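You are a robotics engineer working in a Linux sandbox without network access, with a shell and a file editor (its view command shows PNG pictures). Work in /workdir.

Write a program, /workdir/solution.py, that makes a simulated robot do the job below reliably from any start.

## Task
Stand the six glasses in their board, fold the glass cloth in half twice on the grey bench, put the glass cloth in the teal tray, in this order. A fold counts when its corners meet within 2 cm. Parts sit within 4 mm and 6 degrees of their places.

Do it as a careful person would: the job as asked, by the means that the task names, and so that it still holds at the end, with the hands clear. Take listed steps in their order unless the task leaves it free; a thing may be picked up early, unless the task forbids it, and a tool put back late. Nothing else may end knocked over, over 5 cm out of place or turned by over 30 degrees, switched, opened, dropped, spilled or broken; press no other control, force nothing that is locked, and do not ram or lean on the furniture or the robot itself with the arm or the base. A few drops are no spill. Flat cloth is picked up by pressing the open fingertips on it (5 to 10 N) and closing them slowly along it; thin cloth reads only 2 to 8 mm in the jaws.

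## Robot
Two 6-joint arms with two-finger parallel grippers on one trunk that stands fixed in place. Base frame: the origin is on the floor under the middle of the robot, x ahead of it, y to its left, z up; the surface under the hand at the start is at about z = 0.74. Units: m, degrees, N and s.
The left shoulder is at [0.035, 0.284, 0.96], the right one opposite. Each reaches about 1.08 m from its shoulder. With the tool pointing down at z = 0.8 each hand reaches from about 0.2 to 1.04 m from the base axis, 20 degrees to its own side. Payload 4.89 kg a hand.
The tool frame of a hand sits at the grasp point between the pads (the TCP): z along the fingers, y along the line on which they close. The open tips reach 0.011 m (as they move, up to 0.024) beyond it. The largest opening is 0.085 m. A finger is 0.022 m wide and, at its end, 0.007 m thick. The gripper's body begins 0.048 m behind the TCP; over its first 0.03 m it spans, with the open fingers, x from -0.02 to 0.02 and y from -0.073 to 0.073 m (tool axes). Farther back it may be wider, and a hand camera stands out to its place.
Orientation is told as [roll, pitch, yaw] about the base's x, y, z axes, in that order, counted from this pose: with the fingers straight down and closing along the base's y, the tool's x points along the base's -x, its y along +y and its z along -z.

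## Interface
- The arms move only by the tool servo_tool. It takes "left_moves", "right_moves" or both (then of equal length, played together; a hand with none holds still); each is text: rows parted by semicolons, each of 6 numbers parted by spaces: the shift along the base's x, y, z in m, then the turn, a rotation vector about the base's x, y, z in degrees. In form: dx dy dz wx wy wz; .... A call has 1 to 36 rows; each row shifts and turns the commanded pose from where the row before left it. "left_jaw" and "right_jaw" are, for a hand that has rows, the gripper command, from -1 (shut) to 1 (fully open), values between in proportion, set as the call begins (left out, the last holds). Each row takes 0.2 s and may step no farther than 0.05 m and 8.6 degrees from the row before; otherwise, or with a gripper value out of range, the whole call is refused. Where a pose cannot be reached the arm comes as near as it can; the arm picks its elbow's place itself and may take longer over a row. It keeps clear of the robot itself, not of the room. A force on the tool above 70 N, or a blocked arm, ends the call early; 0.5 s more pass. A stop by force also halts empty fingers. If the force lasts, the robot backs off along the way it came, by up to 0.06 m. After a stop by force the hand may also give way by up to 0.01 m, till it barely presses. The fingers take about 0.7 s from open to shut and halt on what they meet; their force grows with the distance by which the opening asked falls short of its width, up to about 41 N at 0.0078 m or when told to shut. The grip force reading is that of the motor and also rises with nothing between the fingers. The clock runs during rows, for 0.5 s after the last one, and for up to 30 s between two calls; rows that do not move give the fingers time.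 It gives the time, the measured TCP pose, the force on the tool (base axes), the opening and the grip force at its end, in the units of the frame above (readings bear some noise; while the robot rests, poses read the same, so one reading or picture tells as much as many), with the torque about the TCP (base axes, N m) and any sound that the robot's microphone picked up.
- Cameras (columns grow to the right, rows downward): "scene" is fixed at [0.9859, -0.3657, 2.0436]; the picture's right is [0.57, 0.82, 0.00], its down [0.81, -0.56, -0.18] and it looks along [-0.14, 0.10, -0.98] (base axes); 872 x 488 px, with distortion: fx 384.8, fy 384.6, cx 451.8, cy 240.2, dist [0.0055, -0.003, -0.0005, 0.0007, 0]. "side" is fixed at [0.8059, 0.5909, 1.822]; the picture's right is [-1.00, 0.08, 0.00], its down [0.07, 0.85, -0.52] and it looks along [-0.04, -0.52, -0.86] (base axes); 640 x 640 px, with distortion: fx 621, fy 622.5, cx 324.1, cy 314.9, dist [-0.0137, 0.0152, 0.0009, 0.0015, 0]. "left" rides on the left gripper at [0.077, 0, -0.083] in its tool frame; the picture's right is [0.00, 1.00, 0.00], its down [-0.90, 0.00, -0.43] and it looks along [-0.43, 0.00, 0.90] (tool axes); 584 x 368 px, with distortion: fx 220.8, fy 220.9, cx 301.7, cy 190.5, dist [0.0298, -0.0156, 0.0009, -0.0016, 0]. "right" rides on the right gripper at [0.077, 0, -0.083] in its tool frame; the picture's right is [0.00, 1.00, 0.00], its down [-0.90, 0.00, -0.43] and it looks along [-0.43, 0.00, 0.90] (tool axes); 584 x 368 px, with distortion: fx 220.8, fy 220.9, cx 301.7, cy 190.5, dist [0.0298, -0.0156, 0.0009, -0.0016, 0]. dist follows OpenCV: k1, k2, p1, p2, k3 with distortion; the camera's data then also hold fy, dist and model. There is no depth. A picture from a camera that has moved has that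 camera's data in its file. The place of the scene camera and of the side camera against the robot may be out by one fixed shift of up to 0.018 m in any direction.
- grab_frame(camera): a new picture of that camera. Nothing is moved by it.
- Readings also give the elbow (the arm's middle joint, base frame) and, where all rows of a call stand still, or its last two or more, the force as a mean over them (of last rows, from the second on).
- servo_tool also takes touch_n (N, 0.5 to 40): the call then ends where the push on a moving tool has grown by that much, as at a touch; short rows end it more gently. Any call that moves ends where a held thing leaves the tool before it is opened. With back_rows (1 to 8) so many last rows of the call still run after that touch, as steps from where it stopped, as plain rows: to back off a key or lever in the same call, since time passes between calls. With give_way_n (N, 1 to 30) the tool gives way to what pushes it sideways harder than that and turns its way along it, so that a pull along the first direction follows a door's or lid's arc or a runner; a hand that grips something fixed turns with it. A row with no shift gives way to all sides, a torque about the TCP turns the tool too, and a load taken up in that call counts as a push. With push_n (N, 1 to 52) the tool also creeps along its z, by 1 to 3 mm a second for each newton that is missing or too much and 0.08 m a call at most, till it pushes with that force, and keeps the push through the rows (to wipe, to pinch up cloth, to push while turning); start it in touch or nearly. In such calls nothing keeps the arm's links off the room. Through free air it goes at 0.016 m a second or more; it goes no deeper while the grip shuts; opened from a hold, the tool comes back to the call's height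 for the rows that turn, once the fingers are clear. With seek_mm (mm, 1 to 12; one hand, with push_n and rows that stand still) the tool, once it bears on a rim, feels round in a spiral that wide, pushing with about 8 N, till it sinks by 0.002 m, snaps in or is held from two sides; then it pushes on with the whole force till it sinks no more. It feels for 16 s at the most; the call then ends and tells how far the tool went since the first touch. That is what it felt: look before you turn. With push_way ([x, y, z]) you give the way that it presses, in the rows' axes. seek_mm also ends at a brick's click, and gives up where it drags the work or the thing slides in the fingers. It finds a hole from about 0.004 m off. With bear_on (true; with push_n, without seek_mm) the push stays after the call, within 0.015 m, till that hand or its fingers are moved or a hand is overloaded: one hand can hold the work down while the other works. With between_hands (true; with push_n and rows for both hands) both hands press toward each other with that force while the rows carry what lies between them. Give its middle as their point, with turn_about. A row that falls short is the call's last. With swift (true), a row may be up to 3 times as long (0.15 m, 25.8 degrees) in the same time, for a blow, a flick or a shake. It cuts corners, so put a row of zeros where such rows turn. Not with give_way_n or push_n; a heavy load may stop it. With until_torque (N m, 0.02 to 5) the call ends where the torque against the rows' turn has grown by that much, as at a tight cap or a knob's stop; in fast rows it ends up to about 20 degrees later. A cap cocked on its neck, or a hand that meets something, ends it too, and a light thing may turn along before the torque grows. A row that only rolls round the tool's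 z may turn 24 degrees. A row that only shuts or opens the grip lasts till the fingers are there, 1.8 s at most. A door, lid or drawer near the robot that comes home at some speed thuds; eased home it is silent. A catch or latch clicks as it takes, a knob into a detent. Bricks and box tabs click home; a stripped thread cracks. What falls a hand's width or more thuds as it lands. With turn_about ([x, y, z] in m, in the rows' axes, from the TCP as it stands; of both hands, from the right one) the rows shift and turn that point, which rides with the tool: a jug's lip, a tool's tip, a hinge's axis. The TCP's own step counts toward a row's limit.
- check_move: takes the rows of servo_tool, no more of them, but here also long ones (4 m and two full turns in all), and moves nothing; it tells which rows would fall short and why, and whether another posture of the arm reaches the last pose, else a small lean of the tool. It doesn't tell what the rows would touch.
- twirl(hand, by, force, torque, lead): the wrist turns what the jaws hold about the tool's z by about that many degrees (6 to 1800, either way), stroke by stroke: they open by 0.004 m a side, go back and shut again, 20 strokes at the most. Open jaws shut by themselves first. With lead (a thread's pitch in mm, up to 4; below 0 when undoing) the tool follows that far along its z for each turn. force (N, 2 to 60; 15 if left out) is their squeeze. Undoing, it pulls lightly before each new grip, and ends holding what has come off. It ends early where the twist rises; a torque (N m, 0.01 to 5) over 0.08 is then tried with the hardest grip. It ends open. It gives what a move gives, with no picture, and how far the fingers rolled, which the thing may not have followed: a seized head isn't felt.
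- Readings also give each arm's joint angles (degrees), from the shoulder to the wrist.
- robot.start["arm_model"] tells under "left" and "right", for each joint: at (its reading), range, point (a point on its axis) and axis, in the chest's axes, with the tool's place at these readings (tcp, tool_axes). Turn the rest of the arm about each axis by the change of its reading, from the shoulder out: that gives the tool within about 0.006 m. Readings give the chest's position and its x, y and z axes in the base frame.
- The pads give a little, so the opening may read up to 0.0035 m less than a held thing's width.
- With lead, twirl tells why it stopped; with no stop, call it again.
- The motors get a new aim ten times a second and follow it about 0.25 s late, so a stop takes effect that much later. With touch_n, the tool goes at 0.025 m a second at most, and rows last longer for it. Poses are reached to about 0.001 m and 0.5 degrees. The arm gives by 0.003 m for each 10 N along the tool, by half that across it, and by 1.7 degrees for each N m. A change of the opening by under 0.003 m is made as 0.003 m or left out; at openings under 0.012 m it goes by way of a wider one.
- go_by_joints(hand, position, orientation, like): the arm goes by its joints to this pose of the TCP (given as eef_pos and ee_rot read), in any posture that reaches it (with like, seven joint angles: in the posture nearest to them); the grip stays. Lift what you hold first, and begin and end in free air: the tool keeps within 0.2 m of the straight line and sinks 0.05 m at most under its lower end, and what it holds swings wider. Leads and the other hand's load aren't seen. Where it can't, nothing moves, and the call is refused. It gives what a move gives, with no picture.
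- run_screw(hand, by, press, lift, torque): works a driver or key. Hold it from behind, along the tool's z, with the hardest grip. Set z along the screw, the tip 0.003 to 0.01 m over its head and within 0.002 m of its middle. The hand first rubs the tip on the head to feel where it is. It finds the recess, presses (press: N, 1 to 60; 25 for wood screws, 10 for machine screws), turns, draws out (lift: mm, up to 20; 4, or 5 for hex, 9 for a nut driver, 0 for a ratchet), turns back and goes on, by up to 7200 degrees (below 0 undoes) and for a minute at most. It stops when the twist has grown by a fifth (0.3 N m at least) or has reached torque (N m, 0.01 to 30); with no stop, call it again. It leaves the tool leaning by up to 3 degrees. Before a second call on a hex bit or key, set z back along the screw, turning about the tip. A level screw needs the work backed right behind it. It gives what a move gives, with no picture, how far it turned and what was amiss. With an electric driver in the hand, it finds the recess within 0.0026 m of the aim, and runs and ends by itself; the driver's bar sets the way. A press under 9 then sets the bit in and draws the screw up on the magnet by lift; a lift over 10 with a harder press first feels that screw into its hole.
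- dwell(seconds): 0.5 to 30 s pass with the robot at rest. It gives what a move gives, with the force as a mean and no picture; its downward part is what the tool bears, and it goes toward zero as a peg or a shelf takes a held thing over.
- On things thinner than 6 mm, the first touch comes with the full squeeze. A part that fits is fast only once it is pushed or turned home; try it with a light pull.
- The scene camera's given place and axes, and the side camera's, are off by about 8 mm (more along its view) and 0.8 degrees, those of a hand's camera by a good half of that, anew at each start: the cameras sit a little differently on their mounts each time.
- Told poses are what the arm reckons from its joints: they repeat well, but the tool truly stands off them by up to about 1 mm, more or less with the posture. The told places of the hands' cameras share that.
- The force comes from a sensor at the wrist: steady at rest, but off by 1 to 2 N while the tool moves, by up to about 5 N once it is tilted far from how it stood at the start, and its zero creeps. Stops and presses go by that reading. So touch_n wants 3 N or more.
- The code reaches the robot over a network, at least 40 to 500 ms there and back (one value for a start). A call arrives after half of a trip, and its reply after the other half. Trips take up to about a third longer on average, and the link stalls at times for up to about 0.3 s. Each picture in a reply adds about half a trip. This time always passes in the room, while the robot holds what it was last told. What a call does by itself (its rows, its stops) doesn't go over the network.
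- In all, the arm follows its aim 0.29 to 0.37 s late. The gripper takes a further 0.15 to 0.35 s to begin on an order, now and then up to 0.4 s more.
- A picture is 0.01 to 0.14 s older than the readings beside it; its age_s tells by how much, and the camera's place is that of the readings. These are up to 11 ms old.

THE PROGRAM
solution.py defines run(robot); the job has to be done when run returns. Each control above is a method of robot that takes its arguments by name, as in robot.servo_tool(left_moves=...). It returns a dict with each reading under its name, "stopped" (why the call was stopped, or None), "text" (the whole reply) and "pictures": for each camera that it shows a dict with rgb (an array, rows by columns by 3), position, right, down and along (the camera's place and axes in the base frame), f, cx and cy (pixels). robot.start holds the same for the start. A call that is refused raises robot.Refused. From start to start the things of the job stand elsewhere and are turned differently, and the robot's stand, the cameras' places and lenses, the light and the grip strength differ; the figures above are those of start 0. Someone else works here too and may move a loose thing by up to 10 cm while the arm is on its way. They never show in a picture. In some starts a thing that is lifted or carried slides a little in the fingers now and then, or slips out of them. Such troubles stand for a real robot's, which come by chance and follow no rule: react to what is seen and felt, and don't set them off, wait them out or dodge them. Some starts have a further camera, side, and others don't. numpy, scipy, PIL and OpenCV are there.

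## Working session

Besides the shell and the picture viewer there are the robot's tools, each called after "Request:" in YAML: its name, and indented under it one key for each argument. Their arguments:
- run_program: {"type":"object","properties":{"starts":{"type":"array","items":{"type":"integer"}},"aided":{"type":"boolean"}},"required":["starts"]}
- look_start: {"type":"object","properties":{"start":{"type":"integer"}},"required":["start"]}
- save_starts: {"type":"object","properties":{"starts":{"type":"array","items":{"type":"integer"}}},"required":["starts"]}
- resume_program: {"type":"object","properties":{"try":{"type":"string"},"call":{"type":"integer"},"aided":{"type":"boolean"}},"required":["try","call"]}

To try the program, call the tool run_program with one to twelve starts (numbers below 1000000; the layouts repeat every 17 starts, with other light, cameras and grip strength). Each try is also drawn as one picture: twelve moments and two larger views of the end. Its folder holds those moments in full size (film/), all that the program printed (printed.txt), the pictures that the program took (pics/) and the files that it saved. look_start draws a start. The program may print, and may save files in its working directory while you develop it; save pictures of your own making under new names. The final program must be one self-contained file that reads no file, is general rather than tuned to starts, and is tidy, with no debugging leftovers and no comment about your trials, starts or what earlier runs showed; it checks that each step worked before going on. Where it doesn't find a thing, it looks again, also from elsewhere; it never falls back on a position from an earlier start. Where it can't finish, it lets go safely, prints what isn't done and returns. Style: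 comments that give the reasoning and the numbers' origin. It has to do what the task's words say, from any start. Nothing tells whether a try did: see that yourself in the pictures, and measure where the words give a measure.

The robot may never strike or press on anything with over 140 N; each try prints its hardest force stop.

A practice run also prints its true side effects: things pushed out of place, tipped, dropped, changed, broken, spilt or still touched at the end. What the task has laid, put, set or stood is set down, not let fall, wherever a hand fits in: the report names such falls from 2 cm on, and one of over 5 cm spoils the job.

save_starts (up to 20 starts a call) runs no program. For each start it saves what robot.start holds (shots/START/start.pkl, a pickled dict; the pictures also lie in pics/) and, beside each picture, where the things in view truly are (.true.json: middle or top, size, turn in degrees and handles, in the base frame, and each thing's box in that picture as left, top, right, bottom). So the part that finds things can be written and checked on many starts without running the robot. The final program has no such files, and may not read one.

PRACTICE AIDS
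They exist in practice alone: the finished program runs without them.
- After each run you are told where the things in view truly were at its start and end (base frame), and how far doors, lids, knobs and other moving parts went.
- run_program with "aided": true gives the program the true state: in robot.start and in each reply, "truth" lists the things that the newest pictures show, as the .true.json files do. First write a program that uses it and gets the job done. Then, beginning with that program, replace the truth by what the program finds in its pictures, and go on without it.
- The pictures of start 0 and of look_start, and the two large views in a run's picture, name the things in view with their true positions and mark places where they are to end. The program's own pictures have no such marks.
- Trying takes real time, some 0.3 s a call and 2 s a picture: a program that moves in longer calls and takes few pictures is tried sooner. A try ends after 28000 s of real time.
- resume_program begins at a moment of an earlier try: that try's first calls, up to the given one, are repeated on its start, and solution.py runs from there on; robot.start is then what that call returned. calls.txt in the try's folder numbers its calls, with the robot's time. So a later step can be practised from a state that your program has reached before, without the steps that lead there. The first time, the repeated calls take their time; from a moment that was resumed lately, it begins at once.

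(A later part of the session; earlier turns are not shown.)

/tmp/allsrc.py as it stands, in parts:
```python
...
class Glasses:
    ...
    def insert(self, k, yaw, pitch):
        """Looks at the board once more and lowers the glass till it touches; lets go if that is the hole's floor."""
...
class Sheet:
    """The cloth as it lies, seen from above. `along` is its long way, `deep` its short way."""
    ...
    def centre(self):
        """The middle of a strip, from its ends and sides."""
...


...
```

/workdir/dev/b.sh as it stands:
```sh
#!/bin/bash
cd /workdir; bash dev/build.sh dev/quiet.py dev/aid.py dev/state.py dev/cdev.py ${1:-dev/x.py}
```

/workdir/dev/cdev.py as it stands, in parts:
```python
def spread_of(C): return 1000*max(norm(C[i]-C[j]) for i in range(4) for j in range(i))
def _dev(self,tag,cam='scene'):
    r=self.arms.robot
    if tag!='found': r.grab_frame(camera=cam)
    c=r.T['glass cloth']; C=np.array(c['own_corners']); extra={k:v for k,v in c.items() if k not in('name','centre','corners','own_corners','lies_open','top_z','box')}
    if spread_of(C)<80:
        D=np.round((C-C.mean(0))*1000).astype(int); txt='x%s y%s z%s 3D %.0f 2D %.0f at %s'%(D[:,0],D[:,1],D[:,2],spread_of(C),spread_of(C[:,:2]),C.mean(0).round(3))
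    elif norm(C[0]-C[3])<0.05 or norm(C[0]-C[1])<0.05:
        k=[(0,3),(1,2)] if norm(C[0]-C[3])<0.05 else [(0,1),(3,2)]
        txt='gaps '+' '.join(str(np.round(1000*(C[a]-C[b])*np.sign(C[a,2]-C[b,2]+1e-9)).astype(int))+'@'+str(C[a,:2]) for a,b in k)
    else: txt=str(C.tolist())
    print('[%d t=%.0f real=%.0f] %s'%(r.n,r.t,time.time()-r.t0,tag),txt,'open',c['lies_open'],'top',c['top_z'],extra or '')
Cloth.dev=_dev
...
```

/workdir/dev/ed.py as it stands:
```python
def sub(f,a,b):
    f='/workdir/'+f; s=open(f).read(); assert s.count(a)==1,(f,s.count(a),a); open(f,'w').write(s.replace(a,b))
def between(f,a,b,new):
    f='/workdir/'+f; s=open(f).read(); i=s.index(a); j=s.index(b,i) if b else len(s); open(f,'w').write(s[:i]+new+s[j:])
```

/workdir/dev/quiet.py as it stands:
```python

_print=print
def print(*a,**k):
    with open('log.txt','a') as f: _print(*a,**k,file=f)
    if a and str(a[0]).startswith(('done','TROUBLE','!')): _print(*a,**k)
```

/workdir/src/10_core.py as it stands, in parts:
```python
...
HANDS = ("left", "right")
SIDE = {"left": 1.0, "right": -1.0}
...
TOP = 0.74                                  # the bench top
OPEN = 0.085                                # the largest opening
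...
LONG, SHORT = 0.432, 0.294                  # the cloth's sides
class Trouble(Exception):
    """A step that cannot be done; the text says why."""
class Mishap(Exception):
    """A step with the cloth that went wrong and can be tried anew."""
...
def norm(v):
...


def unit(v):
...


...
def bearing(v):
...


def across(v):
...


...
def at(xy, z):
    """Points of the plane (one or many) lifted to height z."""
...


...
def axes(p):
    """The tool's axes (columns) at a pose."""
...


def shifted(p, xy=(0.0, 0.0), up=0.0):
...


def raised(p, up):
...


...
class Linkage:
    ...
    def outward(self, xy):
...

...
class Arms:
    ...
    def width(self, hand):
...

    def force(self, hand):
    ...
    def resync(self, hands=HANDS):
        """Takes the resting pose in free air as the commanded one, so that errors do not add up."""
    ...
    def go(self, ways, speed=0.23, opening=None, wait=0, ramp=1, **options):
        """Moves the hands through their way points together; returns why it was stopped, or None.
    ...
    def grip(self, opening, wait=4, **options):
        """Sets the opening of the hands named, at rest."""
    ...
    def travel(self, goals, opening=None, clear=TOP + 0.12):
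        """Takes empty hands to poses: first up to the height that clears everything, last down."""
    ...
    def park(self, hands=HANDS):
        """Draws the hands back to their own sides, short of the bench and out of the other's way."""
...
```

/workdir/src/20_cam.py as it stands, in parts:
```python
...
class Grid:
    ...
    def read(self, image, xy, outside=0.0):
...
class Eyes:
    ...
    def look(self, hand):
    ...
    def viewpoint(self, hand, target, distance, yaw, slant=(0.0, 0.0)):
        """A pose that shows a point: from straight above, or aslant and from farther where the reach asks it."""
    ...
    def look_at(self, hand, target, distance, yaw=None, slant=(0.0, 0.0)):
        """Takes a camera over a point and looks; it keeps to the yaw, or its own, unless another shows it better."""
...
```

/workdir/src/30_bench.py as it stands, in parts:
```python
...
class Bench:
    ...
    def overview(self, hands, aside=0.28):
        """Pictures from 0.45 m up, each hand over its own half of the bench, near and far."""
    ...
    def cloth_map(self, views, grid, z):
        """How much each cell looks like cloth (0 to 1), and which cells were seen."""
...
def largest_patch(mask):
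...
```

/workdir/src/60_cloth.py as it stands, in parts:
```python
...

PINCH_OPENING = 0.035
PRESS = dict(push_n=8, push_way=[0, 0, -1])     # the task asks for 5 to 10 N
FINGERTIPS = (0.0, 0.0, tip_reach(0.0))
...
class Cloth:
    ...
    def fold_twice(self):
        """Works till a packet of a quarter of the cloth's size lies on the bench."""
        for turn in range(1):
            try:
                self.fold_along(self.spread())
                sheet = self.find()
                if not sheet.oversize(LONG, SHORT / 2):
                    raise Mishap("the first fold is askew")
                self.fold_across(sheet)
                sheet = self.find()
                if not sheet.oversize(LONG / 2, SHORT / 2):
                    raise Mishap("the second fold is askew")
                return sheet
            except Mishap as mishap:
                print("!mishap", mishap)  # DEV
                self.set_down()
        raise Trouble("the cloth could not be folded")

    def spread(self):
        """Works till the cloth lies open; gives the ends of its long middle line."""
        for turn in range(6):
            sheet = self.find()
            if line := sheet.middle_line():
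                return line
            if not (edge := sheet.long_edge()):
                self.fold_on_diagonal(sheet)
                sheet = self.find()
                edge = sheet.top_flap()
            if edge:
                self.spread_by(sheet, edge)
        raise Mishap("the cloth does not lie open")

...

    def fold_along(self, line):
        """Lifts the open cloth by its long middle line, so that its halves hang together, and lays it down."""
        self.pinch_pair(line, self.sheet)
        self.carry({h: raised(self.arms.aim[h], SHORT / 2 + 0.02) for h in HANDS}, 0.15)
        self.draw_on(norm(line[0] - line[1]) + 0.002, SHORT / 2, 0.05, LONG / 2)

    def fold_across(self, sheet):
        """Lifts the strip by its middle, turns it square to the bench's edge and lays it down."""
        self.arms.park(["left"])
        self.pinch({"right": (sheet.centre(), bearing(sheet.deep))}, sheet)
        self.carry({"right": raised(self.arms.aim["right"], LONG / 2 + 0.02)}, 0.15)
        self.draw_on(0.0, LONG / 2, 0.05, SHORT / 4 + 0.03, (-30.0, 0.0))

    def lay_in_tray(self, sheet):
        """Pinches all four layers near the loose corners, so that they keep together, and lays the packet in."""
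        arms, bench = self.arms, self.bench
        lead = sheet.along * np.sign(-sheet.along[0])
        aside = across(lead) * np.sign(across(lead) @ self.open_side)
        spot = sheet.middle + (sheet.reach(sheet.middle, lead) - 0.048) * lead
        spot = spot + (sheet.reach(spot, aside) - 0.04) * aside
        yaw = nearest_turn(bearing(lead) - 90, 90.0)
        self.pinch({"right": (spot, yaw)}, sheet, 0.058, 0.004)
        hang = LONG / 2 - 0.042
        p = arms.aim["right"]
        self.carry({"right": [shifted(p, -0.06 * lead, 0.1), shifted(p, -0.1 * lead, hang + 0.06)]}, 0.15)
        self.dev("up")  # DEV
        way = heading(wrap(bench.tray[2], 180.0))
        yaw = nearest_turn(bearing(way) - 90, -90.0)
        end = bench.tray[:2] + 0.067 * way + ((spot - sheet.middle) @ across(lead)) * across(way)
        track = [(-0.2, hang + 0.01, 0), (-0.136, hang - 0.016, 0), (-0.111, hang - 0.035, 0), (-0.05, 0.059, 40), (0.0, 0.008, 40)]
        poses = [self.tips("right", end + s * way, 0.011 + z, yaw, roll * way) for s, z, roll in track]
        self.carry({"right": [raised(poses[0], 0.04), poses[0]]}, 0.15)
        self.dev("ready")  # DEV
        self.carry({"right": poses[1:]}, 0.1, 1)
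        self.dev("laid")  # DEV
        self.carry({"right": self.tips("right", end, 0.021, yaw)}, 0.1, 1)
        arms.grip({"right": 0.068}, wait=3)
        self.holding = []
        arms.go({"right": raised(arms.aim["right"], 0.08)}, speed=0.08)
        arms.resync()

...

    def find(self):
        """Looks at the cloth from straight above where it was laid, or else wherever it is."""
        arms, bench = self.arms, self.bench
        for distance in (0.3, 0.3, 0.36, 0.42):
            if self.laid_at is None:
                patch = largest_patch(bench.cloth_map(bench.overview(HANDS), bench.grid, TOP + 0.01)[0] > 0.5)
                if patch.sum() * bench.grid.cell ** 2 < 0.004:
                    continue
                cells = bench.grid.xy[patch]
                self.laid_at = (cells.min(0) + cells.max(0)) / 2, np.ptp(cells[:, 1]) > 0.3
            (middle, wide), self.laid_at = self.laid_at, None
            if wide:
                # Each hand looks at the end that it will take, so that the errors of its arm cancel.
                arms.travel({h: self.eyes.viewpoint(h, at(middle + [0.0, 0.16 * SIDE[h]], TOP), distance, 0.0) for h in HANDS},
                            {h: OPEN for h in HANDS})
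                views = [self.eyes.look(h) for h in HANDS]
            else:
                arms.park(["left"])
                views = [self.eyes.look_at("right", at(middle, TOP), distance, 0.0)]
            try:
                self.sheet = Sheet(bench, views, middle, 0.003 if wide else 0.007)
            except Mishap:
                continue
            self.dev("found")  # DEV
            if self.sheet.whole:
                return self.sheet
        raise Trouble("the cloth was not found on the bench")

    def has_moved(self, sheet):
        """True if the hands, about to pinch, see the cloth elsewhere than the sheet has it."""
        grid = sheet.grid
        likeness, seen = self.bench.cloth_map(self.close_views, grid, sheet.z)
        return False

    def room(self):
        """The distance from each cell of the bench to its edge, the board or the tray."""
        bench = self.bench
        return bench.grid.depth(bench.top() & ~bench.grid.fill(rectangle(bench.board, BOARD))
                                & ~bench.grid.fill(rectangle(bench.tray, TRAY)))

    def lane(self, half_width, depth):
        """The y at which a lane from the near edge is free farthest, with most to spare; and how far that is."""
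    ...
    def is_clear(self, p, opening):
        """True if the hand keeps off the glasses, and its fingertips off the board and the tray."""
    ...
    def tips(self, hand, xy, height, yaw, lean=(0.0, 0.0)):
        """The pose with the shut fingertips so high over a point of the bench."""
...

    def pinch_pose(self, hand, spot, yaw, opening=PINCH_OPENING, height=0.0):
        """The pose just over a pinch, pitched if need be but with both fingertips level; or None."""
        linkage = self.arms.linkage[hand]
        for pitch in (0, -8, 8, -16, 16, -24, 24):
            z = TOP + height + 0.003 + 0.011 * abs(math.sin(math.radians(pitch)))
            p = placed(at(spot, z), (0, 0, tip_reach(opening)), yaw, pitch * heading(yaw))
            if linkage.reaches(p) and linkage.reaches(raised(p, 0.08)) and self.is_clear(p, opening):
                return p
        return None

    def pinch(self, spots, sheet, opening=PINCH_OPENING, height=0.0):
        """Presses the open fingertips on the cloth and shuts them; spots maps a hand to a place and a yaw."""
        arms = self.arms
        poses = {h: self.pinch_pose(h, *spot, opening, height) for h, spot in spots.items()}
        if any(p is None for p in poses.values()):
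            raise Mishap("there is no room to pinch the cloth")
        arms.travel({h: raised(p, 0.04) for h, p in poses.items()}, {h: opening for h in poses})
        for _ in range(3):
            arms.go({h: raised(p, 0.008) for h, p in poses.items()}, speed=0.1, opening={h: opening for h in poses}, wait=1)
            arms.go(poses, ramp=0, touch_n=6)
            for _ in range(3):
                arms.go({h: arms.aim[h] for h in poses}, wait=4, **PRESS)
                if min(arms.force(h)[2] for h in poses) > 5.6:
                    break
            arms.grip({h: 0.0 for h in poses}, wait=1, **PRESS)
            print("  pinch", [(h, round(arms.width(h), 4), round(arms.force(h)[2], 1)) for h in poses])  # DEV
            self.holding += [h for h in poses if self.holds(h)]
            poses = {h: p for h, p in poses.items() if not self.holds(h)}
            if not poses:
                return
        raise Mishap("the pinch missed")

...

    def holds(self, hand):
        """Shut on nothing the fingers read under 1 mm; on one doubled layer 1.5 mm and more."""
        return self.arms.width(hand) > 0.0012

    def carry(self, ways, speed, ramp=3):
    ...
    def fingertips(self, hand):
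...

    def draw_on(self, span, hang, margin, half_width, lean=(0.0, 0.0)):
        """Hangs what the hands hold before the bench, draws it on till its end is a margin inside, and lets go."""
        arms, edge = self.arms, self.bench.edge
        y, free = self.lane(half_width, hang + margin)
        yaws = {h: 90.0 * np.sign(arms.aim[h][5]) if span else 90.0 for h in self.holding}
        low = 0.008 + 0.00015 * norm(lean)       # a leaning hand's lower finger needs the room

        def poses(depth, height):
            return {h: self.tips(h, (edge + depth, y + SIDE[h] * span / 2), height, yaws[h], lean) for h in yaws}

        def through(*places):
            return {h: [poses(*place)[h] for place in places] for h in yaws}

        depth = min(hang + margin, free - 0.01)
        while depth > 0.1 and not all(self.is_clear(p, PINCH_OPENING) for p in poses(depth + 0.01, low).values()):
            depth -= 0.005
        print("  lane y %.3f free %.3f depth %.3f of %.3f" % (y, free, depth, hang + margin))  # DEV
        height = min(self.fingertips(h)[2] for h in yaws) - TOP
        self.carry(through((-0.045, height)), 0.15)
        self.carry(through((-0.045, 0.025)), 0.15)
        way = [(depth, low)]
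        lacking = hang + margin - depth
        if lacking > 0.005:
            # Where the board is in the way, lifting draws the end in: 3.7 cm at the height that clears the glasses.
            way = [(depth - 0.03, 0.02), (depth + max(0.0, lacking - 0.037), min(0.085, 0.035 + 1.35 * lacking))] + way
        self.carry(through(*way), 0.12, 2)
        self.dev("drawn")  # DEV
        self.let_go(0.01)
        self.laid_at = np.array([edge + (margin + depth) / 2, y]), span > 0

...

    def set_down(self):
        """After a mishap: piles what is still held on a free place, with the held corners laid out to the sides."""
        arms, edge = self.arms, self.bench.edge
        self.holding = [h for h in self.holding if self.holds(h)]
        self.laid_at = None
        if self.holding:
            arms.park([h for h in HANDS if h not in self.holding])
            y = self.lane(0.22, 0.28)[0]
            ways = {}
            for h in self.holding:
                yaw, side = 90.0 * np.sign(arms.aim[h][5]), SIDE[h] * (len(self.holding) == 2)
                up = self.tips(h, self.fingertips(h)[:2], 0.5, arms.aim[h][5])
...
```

```bash
cd /workdir; python3 - <<'E'
import sys; sys.path.insert(0,'dev')
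from ed import *
f='src/60_cloth.py'
sub(f,'PINCH_OPENING = 0.035\n','''# Openings for a pinch: the wider, the more layers it takes and the more evenly it draws them in.
CORNER_PINCH, FOLD_PINCH, PACKET_PINCH = 0.035, 0.05, 0.058
''')
between(f,'    def fold_along(self, line):','    def lay_in_tray','''    def fold_along(self, line):
        """Lifts the open cloth by its long middle line, so that its halves hang together, and lays it down."""
        self.dev("line", line=line)  # DEV
        self.pinch_pair(line, self.sheet, FOLD_PINCH)
        self.carry({h: raised(self.arms.aim[h], SHORT / 2 + 0.02) for h in HANDS}, 0.15)
        self.dev("hung")  # DEV
        self.draw_on(norm(line[0] - line[1]) + 0.002, SHORT / 2 - 0.02, 0.06, LONG / 2, 30.0)

    def fold_across(self, sheet):
        """Lifts the strip by its middle, turns it square to the bench's edge and lays it down."""
        self.arms.park(["left"])
        self.dev("centre", centre=sheet.centre())  # DEV
        self.pinch({"right": (sheet.centre(), bearing(sheet.deep))}, sheet, PACKET_PINCH, 0.002, 0.003)
        self.carry({"right": raised(self.arms.aim["right"], LONG / 2 + 0.02)}, 0.15)
        self.dev("hung")  # DEV
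        self.draw_on(0.0, LONG / 2 - 0.02, 0.06, SHORT / 4 + 0.03, 30.0)

''')
sub(f,'sheet, 0.058, 0.004)','sheet, PACKET_PINCH, 0.004, 0.0075)')
between(f,'    def find(self):','    def room(self):','''    def find(self):
        """Looks at the cloth from straight above where it was laid, or else wherever it is."""
        arms, bench = self.arms, self.bench
        for farther in (0.0, 0.0, 0.06, 0.12):
            if self.laid_at is None:
                patch = largest_patch(bench.cloth_map(bench.overview(HANDS), bench.grid, TOP + 0.01)[0] > 0.5)
                if patch.sum() * bench.grid.cell ** 2 < 0.004:
                    continue
                cells = bench.grid.xy[patch]
                self.laid_at = (cells.min(0) + cells.max(0)) / 2, np.ptp(cells, axis=0)
            (middle, size), self.laid_at = self.laid_at, None
            # Between the picture's top and the fingers a camera sees about as deep as it is high.
            distance, wide = max(0.28, size[0] + 0.08) + farther, size[1] > 0.3
            if wide:
                # Each hand looks at the end that it will take, so that the errors of its arm cancel.
                arms.travel({h: self.eyes.viewpoint(h, at(middle + [0.0, 0.16 * SIDE[h]], TOP), distance, 0.0)
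                             for h in HANDS}, {h: OPEN for h in HANDS})
                views = [self.eyes.look(h) for h in HANDS]
            else:
                arms.park(["left"])
                views = [self.eyes.look_at("right", at(middle, TOP), distance, 0.0)]
            try:
                self.sheet = Sheet(bench, views, middle, 0.003 if wide else 0.007)
            except Mishap:
                continue
            self.dev("found" if self.sheet.whole else "partly")  # DEV
            if self.sheet.whole:
                return self.sheet
        raise Trouble("the cloth was not found on the bench")

    def check_unmoved(self, sheet, hands):
        """A last look from just over the pinch: the cloth has to lie where the sheet has it."""
        likeness, seen = self.bench.cloth_map([self.eyes.look(h) for h in hands], sheet.grid, sheet.z)
        gone, come = seen & (sheet.inside > 0.012) & (likeness < 0.3), seen & (sheet.inside < -0.012) & (likeness > 0.7)
        print("  moved? gone %.1f come %.1f cm2" % (gone.sum() * 0.0225, come.sum() * 0.0225))  # DEV

''')
sub(f,'def pinch_pose(self, hand, spot, yaw, opening=PINCH_OPENING, height=0.0):','def pinch_pose(self, hand, spot, yaw, opening=CORNER_PINCH, height=0.0):')
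between(f,'    def pinch(self, spots','    def holds(self, hand)','''    def pinch(self, spots, sheet, opening=CORNER_PINCH, height=0.0, least=THINNEST):
        """Presses the open fingertips on the cloth and shuts them till they hold at least so much.

        spots maps a hand to a place and a yaw; height is how thick the cloth lies there.
        """
        arms = self.arms
        poses = {h: self.pinch_pose(h, *spot, opening, height) for h, spot in spots.items()}
        if any(p is None for p in poses.values()):
            raise Mishap("there is no room to pinch the cloth")
        arms.travel({h: raised(p, 0.04) for h, p in poses.items()}, {h: opening for h in poses})
        self.check_unmoved(sheet, poses)
        for _ in range(3):
            arms.go({h: raised(p, 0.008) for h, p in poses.items()}, speed=0.1, opening={h: opening for h in poses}, wait=1)
            arms.go(poses, ramp=0, touch_n=6)
            for _ in range(3):
                arms.go({h: arms.aim[h] for h in poses}, wait=4, **PRESS)
                if min(arms.force(h)[2] for h in poses) > 5.6:
                    break
            arms.grip({h: 0.0 for h in poses}, wait=1, **PRESS)
            print("  pinch", " ".join("%s %.1f mm %.1f N" % (h, 1000 * arms.width(h), arms.force(h)[2]) for h in poses))  # DEV
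            self.holding += [h for h in poses if arms.width(h) > least]
            poses = {h: p for h, p in poses.items() if h not in self.holding}
            if not poses:
                return
            # Opened while they press, the fingertips lay back what they had drawn in.
            arms.grip({h: opening for h in poses}, wait=3, **PRESS)
            opening += 0.008
        arms.go({h: raised(p, 0.04) for h, p in poses.items()}, speed=0.1)
        raise Mishap("the pinch missed")

    def pinch_pair(self, spots, sheet, opening=CORNER_PINCH):
        """Pinches two places with the jaws shutting across the line between them, the cameras outward."""
        right, left = sorted(spots, key=lambda spot: spot[1])
        self.pinch({"left": (left, bearing(right - left)), "right": (right, bearing(left - right))}, sheet, opening)

''')
sub(f,'''        """Shut on nothing the fingers read under 1 mm; on one doubled layer 1.5 mm and more."""
        return self.arms.width(hand) > 0.0012''','''        return self.arms.width(hand) > THINNEST''')
sub(f,'PRESS = dict(','THINNEST = 0.0012       # shut on nothing the fingers read under 1 mm, on one doubled layer 1.5 mm and more\nPRESS = dict(')
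between(f,'    def draw_on(self','    def set_down','''    def draw_on(self, span, hang, margin, half_width, roll=0.0):
        """Hangs what the hands hold before the bench, draws it on till its end is a margin inside, and lets go.

        Rolled forward, the fingers leave the pinched ridge lying the way it was drawn.
        """
        arms, edge = self.arms, self.bench.edge
        y, free = self.lane(half_width, hang + margin)
        yaws = {h: 90.0 * np.sign(arms.aim[h][5]) if span else 90.0 for h in self.holding}

        def poses(depth, height=0.0):
            # A rolled hand's lower finger needs more room.
            return {h: self.tips(h, (edge + depth, y + SIDE[h] * span / 2), max(height, 0.008 + 0.00015 * roll), yaws[h],
                                 (-roll, 0.0)) for h in yaws}

        def through(*places):
            return {h: [poses(*place)[h] for place in places] for h in yaws}

        def fits(depth):
            return all(self.is_clear(p, CORNER_PINCH) for p in poses(depth + 0.01).values())

        depth = min(hang + margin, free - 0.01)
        while roll > 0 and not fits(depth):
            roll -= 10
        while depth > 0.1 and not fits(depth):
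            depth -= 0.005
        print("  lane y %.3f free %.3f depth %.3f of %.3f roll %.0f" % (y, free, depth, hang + margin, roll))  # DEV
        height = min(self.fingertips(h)[2] for h in yaws) - TOP
        self.carry(through((-0.045, height)), 0.15)
        self.carry(through((-0.045, 0.025)), 0.15)
        way = [(depth, 0.0)]
        lacking = hang + margin - depth
        if lacking > 0.005:
            # Where the board is in the way, lifting draws the end in: 3.7 cm at the height that clears the glasses.
            way = [(depth - 0.03, 0.02), (depth + max(0.0, lacking - 0.037), min(0.085, 0.035 + 1.35 * lacking))] + way
        self.carry(through(*way), 0.12, 2)
        self.dev("drawn")  # DEV
        self.let_go(0.01)
        self.laid_at = np.array([edge + (margin + depth + 0.02) / 2, y]), (hang + 0.02, 2 * half_width)

    def let_go(self, forward):
        """Opens a little and withdraws, first forward, which tips the pinched ridge over the way it was drawn."""
        arms = self.arms
        hands, self.holding = self.holding, []
        arms.grip({h: 0.022 for h in hands}, wait=2)
        ways = {}
        for h in hands:
            p = shifted(arms.aim[h], (forward, 0.0), 0.004)
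            clear = self.fingertips(h) + (forward, 0.0, 0.0) - 0.05 * axes(p)[:, 2]
            ways[h] = [p, self.tips(h, clear, clear[2] - TOP, p[5], p[3:5]), self.tips(h, clear, 0.12, p[5])]
        arms.go(ways, speed=0.1, wait=1)
        arms.resync(hands)

''')
s=open('dev/cdev.py').read()
s=s.replace("def _dev(self,tag,cam='scene'):","def _dev(self,tag,cam='scene',line=None,centre=None):").replace("if tag!='found':","if tag not in ('found','partly','line','centre'):")
s=s.replace("    print('[%d t=","""    if line is not None:
        near=C[np.argsort(C[:,0])[:2],:2]; near=near[np.argsort(-near[:,1])]; a=unit(near[0]-near[1]); d=-across(a)
        txt='err across/along '+' '.join(str(np.round(1000*np.array([(p-n)@d-SHORT/2,abs((p-n)@a)-0.03]),1)) for p,n in zip(line,near))
    if centre is not None:
        k=np.argsort(C[:,1]); a=unit(C[k[2:],:2].mean(0)-C[k[:2],:2].mean(0)); txt='err along %.1f across %.1f'%(1000*(centre-C[:,:2].mean(0))@a,1000*(centre-C[:,:2].mean(0))@-across(a)-73.5)
    print('[%d t=""")
open('dev/cdev.py','w').write(s)
E
bash dev/b.sh; python3 dev/mock.py 2>&1 | tail -3
```

```text
TROUBLE only 0 of the six glasses stand in the board
done 248 312.39999999999986
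```

```bash
cd /workdir; sed -i 's/for turn in range(1):/for turn in range(2):/; s/for turn in range(6):\n            sheet/X/' src/60_cloth.py; python3 - <<'E'
import sys; sys.path.insert(0,'dev')
from ed import *
sub('src/60_cloth.py','for turn in range(6):\n            sheet','for turn in range(3):\n            sheet')
E
bash dev/b.sh
```

```text
(no output)
```

Request:
run_program:
  starts: [17,18,19,20,22,23,25,26,28,30,31,33]
  aided: true

```text
start 17: the program ran to its end; ended at 295 s after 156 calls; force stops 0; side effects: none; picture: runs/045_start17/film.png
truly, at the start (base frame, m): tasting board middle [0.894, 0.167, 0.75], turned -154.0 degrees; tasting glass middle [0.617, -0.039, 0.77], turned -131.0 degrees; tasting glass middle [0.7, 0.235, 0.77], turned 172.0 degrees; tasting glass middle [0.541, 0.29, 0.77], turned -137.0 degrees; tasting glass middle [0.581, 0.105, 0.77], turned -35.0 degrees; tasting glass middle [0.691, 0.316, 0.77], turned -8.0 degrees; tasting glass middle [0.746, -0.007, 0.77], turned -59.0 degrees; glass cloth middle [0.657, -0.157, 0.761], its own corners [[0.655, -0.058, 0.755], [0.741, -0.105, 0.742], [0.697, -0.145, 0.794], [0.507, -0.246, 0.744]], 26% lying open; grey bench top [0.83, -0.15, 0.74], turned -90.0 degrees; linen tray top [0.722, -0.43, 0.744], turned -93.0 degrees; teal tray middle [0.722, -0.43, 0.752], turned -93.0 degrees
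truly, at the end (base frame, m): tasting board middle [0.894, 0.167, 0.75], turned -154.0 degrees; tasting glass middle [0.851, 0.11, 0.776], turned -132.0 degrees; tasting glass middle [0.966, 0.165, 0.776], turned 172.0 degrees; tasting glass middle [0.823, 0.167, 0.776], turned -137.0 degrees; tasting glass middle [0.881, 0.195, 0.776], turned -35.0 degrees; tasting glass middle [0.938, 0.222, 0.776], turned -7.0 degrees; tasting glass middle [0.908, 0.138, 0.776], turned -59.0 degrees; glass cloth middle [0.611, -0.048, 0.756], its own corners [[0.522, -0.04, 0.744], [0.513, 0.012, 0.741], [0.613, -0.105, 0.741], [0.64, -0.257, 0.741]], 26% lying open; grey bench top [0.83, -0.15, 0.74], turned -90.0 degrees; linen tray top [0.722, -0.43, 0.744], turned -93.0 degrees
!mishap there is no room to pinch the cloth
!mishap stopped in row 18 (right hand): the held thing left the tool; the commanded pose is now the measured one
TROUBLE the cloth could not be folded
done 156 295.3

start 18: the program crashed; ended at 67 s after 34 calls; force stops 0; side effects: none; picture: runs/045_start18/film.png
truly, at the start (base frame, m): tasting board middle [0.835, 0.023, 0.75], turned -95.0 degrees; tasting glass middle [0.5, 0.268, 0.77], turned -143.0 degrees; tasting glass middle [0.587, 0.037, 0.77], turned 98.0 degrees; tasting glass middle [0.764, 0.247, 0.77], turned 125.0 degrees; tasting glass middle [0.544, 0.368, 0.77], turned 25.0 degrees; tasting glass middle [0.661, 0.151, 0.77], turned 177.0 degrees; tasting glass middle [0.784, 0.344, 0.77], turned 136.0 degrees; glass cloth middle [0.636, -0.231, 0.761], its own corners [[0.627, -0.133, 0.755], [0.708, -0.169, 0.742], [0.681, -0.213, 0.808], [0.557, -0.341, 0.741]], 24% lying open; grey bench top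 [0.78, -0.15, 0.74], turned -90.0 degrees; linen tray top [0.743, -0.47, 0.744], turned -89.0 degrees; teal tray middle [0.743, -0.47, 0.752], turned -89.0 degrees
truly, at the end (base frame, m): tasting board middle [0.835, 0.023, 0.75], turned -95.0 degrees; tasting glass middle [0.5, 0.268, 0.77], turned -143.0 degrees; tasting glass middle [0.587, 0.037, 0.77], turned 98.0 degrees; tasting glass middle [0.764, 0.247, 0.77], turned 125.0 degrees; tasting glass middle [0.544, 0.368, 0.77], turned 25.0 degrees; tasting glass middle [0.661, 0.151, 0.77], turned 177.0 degrees; tasting glass middle [0.784, 0.344, 0.77], turned 136.0 degrees; glass cloth middle [0.636, -0.231, 0.761], its own corners [[0.627, -0.133, 0.755], [0.708, -0.169, 0.742], [0.681, -0.213, 0.808], [0.557, -0.341, 0.741]], 24% lying open; grey bench top [0.78, -0.15, 0.74], turned -90.0 degrees; linen tray top [0.743, -0.47, 0.744], turned -89.0 degrees
Traceback (most recent call last):
  File "solution.py", line 1670, in run
    if not resumed: Glasses(A,E,B).stand_all(); print('GLASSES',robot.n)
                    ~~~~~~~~~~~~~~~~~~~~~~~~^^
  File "solution.py", line 772, in stand_all
    self.take_stock(round_)
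    ~~~~~~~~~~~~~~~^^^^^^^^
  File "solution.py", line 789, in take_stock
    if bench.find_board(views):
       ~~~~~~~~~~~~~~~~^^^^^^^
  File "solution.py", line 675, in find_board
    self.board = self.find_rectangle(views, wooden, BOARD)
                 ~~~~~~~~~~~~~~~~~~~^^^^^^^^^^^^^^^^^^^^^^
  File "solution.py", line 659, in find_rectangle
    evidence = np.where(self.top(), evidence, -1.0)
                        ~~~~~~~~^^
  File "solution.py", line 653, in top
    middle = (self.edge + BENCH[0] / 2, self.left - BENCH[1] / 2, 0.0)
              ~~~~~~~~~~^~~~~~~~~~~~~~
TypeError: unsupported operand type(s) for +: 'NoneType' and 'float'

start 19: the program ran to its end; ended at 352 s after 204 calls; force stops 0; side effects: none; picture: runs/045_start19/film.png
truly, at the start (base frame, m): tasting board middle [0.833, 0.342, 0.75], turned 157.0 degrees; tasting glass middle [0.593, 0.562, 0.77], turned 136.0 degrees; tasting glass middle [0.509, 0.332, 0.77], turned -74.0 degrees; tasting glass middle [0.515, 0.234, 0.77], turned -79.0 degrees; tasting glass middle [0.587, 0.458, 0.77], turned -24.0 degrees; tasting glass middle [0.5, 0.462, 0.77], turned 110.0 degrees; tasting glass middle [0.715, 0.194, 0.77], turned 75.0 degrees; glass cloth middle [0.621, 0.023, 0.762], its own corners [[0.606, 0.121, 0.758], [0.689, 0.069, 0.742], [0.659, 0.037, 0.802], [0.529, -0.084, 0.741]], 24% lying open; grey bench top [0.78, 0.05, 0.74], turned -90.0 degrees; linen tray top [0.714, -0.316, 0.744], turned -113.0 degrees; teal tray middle [0.714, -0.316, 0.752], turned -113.0 degrees
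truly, at the end (base frame, m): tasting board middle [0.833, 0.341, 0.75], turned 157.0 degrees; tasting glass middle [0.845, 0.371, 0.776], turned 136.0 degrees; tasting glass middle [0.82, 0.312, 0.776], turned -74.0 degrees; tasting glass middle [0.762, 0.336, 0.776], turned -79.0 degrees; tasting glass middle [0.88, 0.287, 0.776], turned -23.0 degrees; tasting glass middle [0.786, 0.396, 0.776], turned 110.0 degrees; tasting glass middle [0.904, 0.346, 0.776], turned 76.0 degrees; glass cloth middle [0.596, 0.103, 0.754], its own corners [[0.569, -0.093, 0.76], [0.598, 0.033, 0.741], [0.593, 0.351, 0.741], [0.618, 0.231, 0.741]], 32% lying open; grey bench top [0.78, 0.05, 0.74], turned -90.0 degrees; linen tray top [0.714, -0.316, 0.744], turned -113.0 degrees; teal tray middle [0.714, -0.316, 0.752], turned -113.0 degrees
!mishap the hands do not hold the corners that they should
!mishap the hands do not hold the corners that they should
TROUBLE the cloth could not be folded
done 204 352.1

start 20: the program ran to its end; ended at 410 s after 199 calls; force stops 0; side effects: none; picture: runs/045_start20/film.png
truly, at the start (base frame, m): tasting board middle [0.916, 0.388, 0.75], turned 165.0 degrees; tasting glass middle [0.629, 0.261, 0.77], turned -47.0 degrees; tasting glass middle [0.908, 0.243, 0.77], turned 74.0 degrees; tasting glass middle [0.833, 0.11, 0.77], turned -156.0 degrees; tasting glass middle [0.706, 0.118, 0.77], turned -37.0 degrees; tasting glass middle [0.708, 0.327, 0.77], turned 107.0 degrees; tasting glass middle [0.69, 0.443, 0.77], turned 165.0 degrees; glass cloth middle [0.832, -0.084, 0.76], its own corners [[0.799, 0.018, 0.756], [0.896, -0.015, 0.742], [0.862, -0.078, 0.783], [0.759, -0.196, 0.742]], 27%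 lying open; grey bench top [0.88, -0.05, 0.74], turned -90.0 degrees; linen tray top [0.853, -0.368, 0.744], turned -69.0 degrees; teal tray middle [0.853, -0.368, 0.752], turned -69.0 degrees
truly, at the end (base frame, m): tasting board middle [0.917, 0.388, 0.75], turned 165.0 degrees; tasting glass middle [0.863, 0.435, 0.776], turned -47.0 degrees; tasting glass middle [0.987, 0.402, 0.776], turned 74.0 degrees; tasting glass middle [0.909, 0.356, 0.776], turned -156.0 degrees; tasting glass middle [0.847, 0.373, 0.776], turned -37.0 degrees; tasting glass middle [0.969, 0.341, 0.776], turned 107.0 degrees; tasting glass middle [0.925, 0.419, 0.776], turned 164.0 degrees; glass cloth middle [0.683, 0.015, 0.749], its own corners [[0.691, 0.264, 0.741], [0.705, 0.129, 0.741], [0.707, -0.113, 0.747], [0.621, -0.076, 0.741]], 32% lying open; grey bench top [0.88, -0.05, 0.74], turned -90.0 degrees; linen tray top [0.853, -0.368, 0.744], turned -69.0 degrees; teal tray middle [0.853, -0.368, 0.752], turned -69.0 degrees
!mishap the hands do not hold the corners that they should
!mishap the hands do not hold the corners that they should
TROUBLE the cloth could not be folded
done 199 410.1

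start 22: the program ran to its end; ended at 292 s after 173 calls; force stops 0; side effects: none; picture: runs/045_start22/film.png
truly, at the start (base frame, m): tasting board middle [0.835, 0.333, 0.75], turned -116.0 degrees; tasting glass middle [0.576, 0.397, 0.77], turned -102.0 degrees; tasting glass middle [0.811, 0.048, 0.77], turned 12.0 degrees; tasting glass middle [0.544, 0.223, 0.77], turned 3.0 degrees; tasting glass middle [0.559, 0.308, 0.77], turned -167.0 degrees; tasting glass middle [0.663, 0.265, 0.77], turned 31.0 degrees; tasting glass middle [0.637, 0.118, 0.77], turned 179.0 degrees; glass cloth middle [0.748, -0.069, 0.761], its own corners [[0.79, 0.032, 0.752], [0.822, -0.057, 0.742], [0.776, -0.072, 0.796], [0.632, -0.12, 0.741]], 24% lying open; grey bench top [0.83, -0.1, 0.74], turned -90.0 degrees; linen tray top [0.813, -0.443, 0.744], turned -93.0 degrees; teal tray middle [0.813, -0.443, 0.752], turned -93.0 degrees
truly, at the end (base frame, m): tasting board middle [0.835, 0.333, 0.75], turned -116.0 degrees; tasting glass middle [0.835, 0.405, 0.776], turned -103.0 degrees; tasting glass middle [0.864, 0.319, 0.776], turned 12.0 degrees; tasting glass middle [0.779, 0.29, 0.776], turned 7.0 degrees; tasting glass middle [0.807, 0.347, 0.776], turned -167.0 degrees; tasting glass middle [0.892, 0.376, 0.776], turned 31.0 degrees; tasting glass middle [0.836, 0.261, 0.776], turned 178.0 degrees; glass cloth middle [0.642, -0.067, 0.751], its own corners [[0.619, 0.158, 0.744], [0.747, -0.077, 0.744], [0.681, -0.197, 0.762], [0.585, 0.032, 0.741]], 31% lying open; grey bench top [0.83, -0.1, 0.74], turned -90.0 degrees; linen tray top [0.813, -0.443, 0.744], turned -93.0 degrees
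!mishap the hands do not hold the corners that they should
!mishap the cloth slipped from the fingers
TROUBLE the cloth could not be folded
done 173 291.9

start 23: the program ran to its end; ended at 404 s after 199 calls; force stops 0; side effects: none; picture: runs/045_start23/film.png
truly, at the start (base frame, m): tasting board middle [0.811, 0.241, 0.75], turned 75.0 degrees; tasting glass middle [0.653, 0.187, 0.77], turned -9.0 degrees; tasting glass middle [0.509, 0.193, 0.77], turned 164.0 degrees; tasting glass middle [0.494, 0.325, 0.77], turned -158.0 degrees; tasting glass middle [0.538, 0.423, 0.77], turned 93.0 degrees; tasting glass middle [0.619, 0.421, 0.77], turned 130.0 degrees; tasting glass middle [0.665, 0.047, 0.77], turned -128.0 degrees; glass cloth middle [0.655, -0.153, 0.76], its own corners [[0.635, -0.05, 0.754], [0.726, -0.095, 0.742], [0.684, -0.134, 0.787], [0.541, -0.268, 0.749]], 26% lying open; grey bench top [0.78, -0.1, 0.74], turned -90.0 degrees; linen tray top [0.651, -0.414, 0.744], turned -103.0 degrees; teal tray middle [0.651, -0.414, 0.752], turned -103.0 degrees
truly, at the end (base frame, m): tasting board middle [0.811, 0.241, 0.75], turned 75.0 degrees; tasting glass middle [0.842, 0.234, 0.776], turned -9.0 degrees; tasting glass middle [0.781, 0.249, 0.776], turned 163.0 degrees; tasting glass middle [0.764, 0.188, 0.776], turned -157.0 degrees; tasting glass middle [0.798, 0.311, 0.776], turned 93.0 degrees; tasting glass middle [0.859, 0.294, 0.776], turned 130.0 degrees; tasting glass middle [0.825, 0.172, 0.776], turned -128.0 degrees; glass cloth middle [0.657, 0.024, 0.744], its own corners [[0.671, 0.271, 0.747], [0.533, 0.107, 0.741], [0.732, -0.126, 0.756], [0.475, -0.035, 0.742]], 52% lying open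; grey bench top [0.78, -0.1, 0.74], turned -90.0 degrees; linen tray top [0.651, -0.414, 0.744], turned -103.0 degrees; teal tray middle [0.651, -0.414, 0.752], turned -103.0 degrees
!mishap the hands do not hold the corners that they should
!mishap there is no room to pinch the cloth
TROUBLE the cloth could not be folded
done 199 403.3

start 25: the program ran to its end; ended at 392 s after 185 calls; force stops 0; side effects: none; picture: runs/045_start25/film.png
truly, at the start (base frame, m): tasting board middle [1.088, 0.204, 0.75], turned 81.0 degrees; tasting glass middle [0.725, 0.057, 0.77], turned 22.0 degrees; tasting glass middle [0.771, 0.211, 0.77], turned -41.0 degrees; tasting glass middle [0.94, 0.311, 0.77], turned -54.0 degrees; tasting glass middle [0.709, 0.341, 0.77], turned 93.0 degrees; tasting glass middle [0.847, 0.316, 0.77], turned -154.0 degrees; tasting glass middle [0.667, 0.15, 0.77], turned 0.0 degrees; glass cloth middle [0.778, -0.061, 0.76], its own corners [[0.795, 0.048, 0.744], [0.844, -0.031, 0.741], [0.831, -0.075, 0.784], [0.607, -0.096, 0.741]], 26% lying open; grey bench top [0.93, -0.05, 0.74], turned -90.0 degrees; linen tray top [0.819, -0.345, 0.744], turned -91.0 degrees; teal tray middle [0.819, -0.345, 0.752], turned -91.0 degrees
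truly, at the end (base frame, m): tasting board middle [1.058, 0.209, 0.75], turned 81.0 degrees; tasting glass middle [1.018, 0.15, 0.776], turned 20.0 degrees; tasting glass middle [1.027, 0.213, 0.776], turned -44.0 degrees; tasting glass middle [1.1, 0.269, 0.776], turned -50.0 degrees; tasting glass middle [1.037, 0.276, 0.776], turned 93.0 degrees; tasting glass middle [1.091, 0.204, 0.776], turned -154.0 degrees; tasting glass middle [0.667, 0.15, 0.77], turned 0.0 degrees; glass cloth middle [0.778, -0.061, 0.76], its own corners [[0.795, 0.048, 0.744], [0.844, -0.031, 0.741], [0.831, -0.075, 0.784], [0.607, -0.096, 0.741]], 26% lying open; grey bench top [0.93, -0.05, 0.74], turned -90.0 degrees; linen tray top [0.819, -0.345, 0.744], turned -91.0 degrees
TROUBLE only 5 of the six glasses stand in the board
done 185 391.6

start 26: the program ran to its end; ended at 331 s after 175 calls; force stops 0; side effects: none; picture: runs/045_start26/film.png
truly, at the start (base frame, m): tasting board middle [0.954, 0.17, 0.75], turned -10.0 degrees; tasting glass middle [0.629, -0.028, 0.77], turned -60.0 degrees; tasting glass middle [0.565, 0.27, 0.77], turned -62.0 degrees; tasting glass middle [0.796, 0.238, 0.77], turned -148.0 degrees; tasting glass middle [0.644, 0.319, 0.77], turned 99.0 degrees; tasting glass middle [0.625, 0.056, 0.77], turned -147.0 degrees; tasting glass middle [0.765, 0.095, 0.77], turned 74.0 degrees; glass cloth middle [0.71, -0.12, 0.759], its own corners [[0.714, -0.016, 0.759], [0.785, -0.084, 0.742], [0.727, -0.116, 0.787], [0.61, -0.21, 0.741]], 26% lying open; grey bench top [0.83, -0.15, 0.74], turned -90.0 degrees; linen tray top [0.798, -0.503, 0.744], turned -67.0 degrees
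truly, at the end (base frame, m): tasting board middle [0.954, 0.17, 0.75], turned -10.0 degrees; tasting glass middle [0.887, 0.149, 0.776], turned -60.0 degrees; tasting glass middle [0.897, 0.211, 0.776], turned -62.0 degrees; tasting glass middle [1.012, 0.126, 0.776], turned -148.0 degrees; tasting glass middle [0.959, 0.201, 0.776], turned 99.0 degrees; tasting glass middle [0.949, 0.138, 0.776], turned -147.0 degrees; tasting glass middle [1.023, 0.19, 0.776], turned 74.0 degrees; glass cloth middle [0.619, -0.053, 0.758], its own corners [[0.652, -0.114, 0.742], [0.555, 0.064, 0.741], [0.687, -0.077, 0.741], [0.636, -0.241, 0.743]], 25% lying open; grey bench top [0.83, -0.15, 0.74], turned -90.0 degrees; linen tray top [0.798, -0.503, 0.744], turned -67.0 degrees; teal tray middle [0.798, -0.503, 0.752], turned -67.0 degrees
!mishap the hands do not hold the corners that they should
!mishap there is no room to pinch the cloth
TROUBLE the cloth could not be folded
done 175 331.4

start 28: the program ran to its end; ended at 278 s after 158 calls; force stops 0; side effects: none; picture: runs/045_start28/film.png
truly, at the start (base frame, m): tasting board middle [0.918, 0.196, 0.75], turned 166.0 degrees; tasting glass middle [0.876, 0.495, 0.77], turned 108.0 degrees; tasting glass middle [0.693, 0.308, 0.77], turned -154.0 degrees; tasting glass middle [0.68, 0.193, 0.77], turned 78.0 degrees; tasting glass middle [0.696, 0.404, 0.77], turned 50.0 degrees; tasting glass middle [0.615, 0.529, 0.77], turned -95.0 degrees; tasting glass middle [0.917, 0.394, 0.77], turned -169.0 degrees; glass cloth middle [0.772, -0.035, 0.761], its own corners [[0.76, 0.072, 0.75], [0.822, 0.009, 0.741], [0.804, -0.022, 0.783], [0.684, -0.133, 0.741]], 24% lying open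; grey bench top [0.88, 0.0, 0.74], turned -90.0 degrees; linen tray top [0.749, -0.398, 0.744], turned -99.0 degrees; teal tray middle [0.749, -0.398, 0.752], turned -99.0 degrees
truly, at the end (base frame, m): tasting board middle [0.918, 0.196, 0.75], turned 166.0 degrees; tasting glass middle [0.987, 0.213, 0.776], turned 108.0 degrees; tasting glass middle [0.926, 0.227, 0.776], turned -153.0 degrees; tasting glass middle [0.909, 0.166, 0.776], turned 82.0 degrees; tasting glass middle [0.848, 0.181, 0.776], turned 61.0 degrees; tasting glass middle [0.864, 0.242, 0.776], turned -95.0 degrees; tasting glass middle [0.972, 0.15, 0.776], turned -173.0 degrees; glass cloth middle [0.772, -0.035, 0.761], its own corners [[0.76, 0.072, 0.75], [0.822, 0.009, 0.741], [0.804, -0.022, 0.783], [0.684, -0.133, 0.741]], 24% lying open; grey bench top [0.88, 0.0, 0.74], turned -90.0 degrees; linen tray top [0.749, -0.398, 0.744], turned -99.0 degrees; teal tray middle [0.749, -0.398, 0.752], turned -99.0 degrees
TROUBLE the far holes of the board are out of reach
done 158 277.9

start 30: the program ran to its end; ended at 521 s after 314 calls; force stops 0; side effects: none; picture: runs/045_start30/film.png
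truly, at the start (base frame, m): tasting board middle [0.737, 0.31, 0.75], turned -180.0 degrees; tasting glass middle [0.53, 0.127, 0.77], turned 22.0 degrees; tasting glass middle [0.524, 0.303, 0.77], turned 49.0 degrees; tasting glass middle [0.538, 0.222, 0.77], turned -60.0 degrees; tasting glass middle [0.586, 0.404, 0.77], turned -4.0 degrees; tasting glass middle [0.487, 0.446, 0.77], turned 46.0 degrees; tasting glass middle [0.633, 0.189, 0.77], turned 57.0 degrees; glass cloth middle [0.656, 0.014, 0.76], its own corners [[0.661, 0.115, 0.752], [0.726, 0.056, 0.742], [0.669, 0.001, 0.787], [0.541, -0.053, 0.743]], 26% lying open; grey bench top [0.78, 0.0, 0.74], turned -90.0 degrees; linen tray top [0.773, -0.403, 0.744], turned -102.0 degrees
truly, at the end (base frame, m): tasting board middle [0.737, 0.311, 0.75], turned -180.0 degrees; tasting glass middle [0.674, 0.28, 0.776], turned 21.0 degrees; tasting glass middle [0.738, 0.342, 0.776], turned 48.0 degrees; tasting glass middle [0.737, 0.28, 0.776], turned -57.0 degrees; tasting glass middle [0.801, 0.343, 0.776], turned -1.0 degrees; tasting glass middle [0.674, 0.342, 0.776], turned 46.0 degrees; tasting glass middle [0.8, 0.279, 0.776], turned 53.0 degrees; glass cloth middle [0.744, -0.205, 0.762], its own corners [[0.71, -0.23, 0.741], [0.866, -0.191, 0.741], [0.801, -0.105, 0.741], [0.738, -0.248, 0.766]], 27% lying open; grey bench top [0.78, 0.0, 0.74], turned -90.0 degrees; linen tray top [0.773, -0.403, 0.744], turned -102.0 degrees; teal tray middle [0.773, -0.403, 0.752], turned -102.0 degrees
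!mishap the second fold is askew
!mishap the hands do not hold the corners that they should
TROUBLE the cloth could not be folded
done 314 520.5

start 31: the program ran to its end; ended at 715 s after 364 calls; force stops 0; side effects: none; picture: runs/045_start31/film.png
truly, at the start (base frame, m): tasting board middle [0.876, 0.12, 0.75], turned -65.0 degrees; tasting glass middle [0.539, 0.299, 0.77], turned 95.0 degrees; tasting glass middle [0.644, 0.114, 0.77], turned -9.0 degrees; tasting glass middle [0.553, 0.135, 0.77], turned -4.0 degrees; tasting glass middle [0.574, 0.4, 0.77], turned 80.0 degrees; tasting glass middle [0.672, 0.49, 0.77], turned -162.0 degrees; tasting glass middle [0.715, 0.344, 0.77], turned -92.0 degrees; glass cloth middle [0.735, -0.101, 0.76], its own corners [[0.751, 0.001, 0.75], [0.813, -0.079, 0.742], [0.763, -0.105, 0.784], [0.615, -0.157, 0.741]], 25% lying open; grey bench top [0.83, -0.05, 0.74], turned -90.0 degrees; linen tray top [0.805, -0.475, 0.744], turned -93.0 degrees
truly, at the end (base frame, m): tasting board middle [0.876, 0.12, 0.75], turned -65.0 degrees; tasting glass middle [0.848, 0.106, 0.776], turned 88.0 degrees; tasting glass middle [0.934, 0.076, 0.776], turned -12.0 degrees; tasting glass middle [0.875, 0.049, 0.776], turned -4.0 degrees; tasting glass middle [0.822, 0.165, 0.776], turned 87.0 degrees; tasting glass middle [0.88, 0.191, 0.776], turned -162.0 degrees; tasting glass middle [0.906, 0.133, 0.776], turned -92.0 degrees; glass cloth middle [0.637, -0.029, 0.745], its own corners [[0.552, -0.097, 0.744], [0.552, -0.099, 0.742], [0.547, -0.118, 0.749], [0.52, -0.066, 0.741]], 27% lying open; grey bench top [0.83, -0.05, 0.74], turned -90.0 degrees; linen tray top [0.805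, -0.475, 0.744], turned -93.0 degrees
!mishap the cloth does not lie open
TROUBLE the pinch missed
done 364 715.3

start 33: the program ran to its end; ended at 573 s after 302 calls; force stops 0; side effects: none; picture: runs/045_start33/film.png
truly, at the start (base frame, m): tasting board middle [0.9, 0.047, 0.75], turned 78.0 degrees; tasting glass middle [0.579, 0.269, 0.77], turned 174.0 degrees; tasting glass middle [0.638, 0.183, 0.77], turned 113.0 degrees; tasting glass middle [0.689, 0.097, 0.77], turned -173.0 degrees; tasting glass middle [0.887, 0.327, 0.77], turned 121.0 degrees; tasting glass middle [0.767, 0.125, 0.77], turned 70.0 degrees; tasting glass middle [0.651, -0.058, 0.77], turned 99.0 degrees; glass cloth middle [0.686, -0.209, 0.762], its own corners [[0.662, -0.109, 0.753], [0.755, -0.137, 0.742], [0.72, -0.196, 0.793], [0.595, -0.318, 0.741]], 25% lying open; grey bench top [0.88, -0.15, 0.74], turned -90.0 degrees; linen tray top [0.724, -0.484, 0.744], turned -90.0 degrees; teal tray middle [0.724, -0.484, 0.752], turned -90.0 degrees
truly, at the end (base frame, m): tasting board middle [0.9, 0.047, 0.75], turned 78.0 degrees; tasting glass middle [0.856, -0.008, 0.776], turned 174.0 degrees; tasting glass middle [0.869, 0.053, 0.776], turned 113.0 degrees; tasting glass middle [0.883, 0.116, 0.776], turned -64.0 degrees; tasting glass middle [0.931, 0.039, 0.776], turned 121.0 degrees; tasting glass middle [0.917, -0.023, 0.776], turned 71.0 degrees; tasting glass middle [0.945, 0.103, 0.776], turned 99.0 degrees; glass cloth middle [0.69, -0.051, 0.752], its own corners [[0.69, -0.253, 0.754], [0.672, -0.145, 0.741], [0.668, 0.192, 0.762], [0.622, 0.05, 0.741]], 29% lying open; grey bench top [0.88, -0.15, 0.74], turned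 -90.0 degrees; linen tray top [0.724, -0.484, 0.744], turned -90.0 degrees; teal tray middle [0.724, -0.484, 0.752], turned -90.0 degrees
!mishap the hands do not hold the corners that they should
!mishap the hands do not hold the corners that they should
TROUBLE the cloth could not be folded
done 302 572.4
```

```bash
cd /workdir; for d in runs/045*; do echo "== $d"; sed -n '/GLASSES/,$p' $d/log.txt | grep -E 'corner|flaps|flat|mishap|TROUBLE|END|taut|pinch|lane' | cut -c1-60 | awk '{printf "%s ", ($1 ~ /^\[/) ? $4 : $1}'; echo; done
```

```text
== runs/045_start17
flat? corner pinch pinch !mishap flat? corner pinch !mishap TROUBLE 
== runs/045_start18

== runs/045_start19
flat? corner pinch pinch taut !mishap flat? corner pinch pinch taut !mishap TROUBLE 
== runs/045_start20
flat? corner pinch pinch pinch taut !mishap flat? corner pinch pinch taut !mishap TROUBLE 
== runs/045_start22
flat? corner pinch pinch taut !mishap flat? corner pinch !mishap TROUBLE 
== runs/045_start23
flat? corner pinch pinch taut !mishap flat? corner pinch pinch taut lane flaps !mishap TROUBLE 
== runs/045_start25

== runs/045_start26
flat? corner pinch pinch taut !mishap flat? corner pinch !mishap TROUBLE 
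== runs/045_start28

== runs/045_start30
flat? corner pinch pinch taut lane flaps pinch taut lane flat? pinch lane pinch lane !mishap flat? corner pinch pinch pinch pinch taut !mishap TROUBLE 
== runs/045_start31
flat? corner pinch pinch taut lane flaps pinch taut lane flat? corner pinch pinch pinch taut lane flaps pinch taut lane flat? pinch taut lane !mishap flat? pinch lane pinch lane pinch pinch pinch TROUBLE 
== runs/045_start33
flat? corner pinch pinch taut !mishap flat? corner pinch pinch taut !mishap TROUBLE 
```

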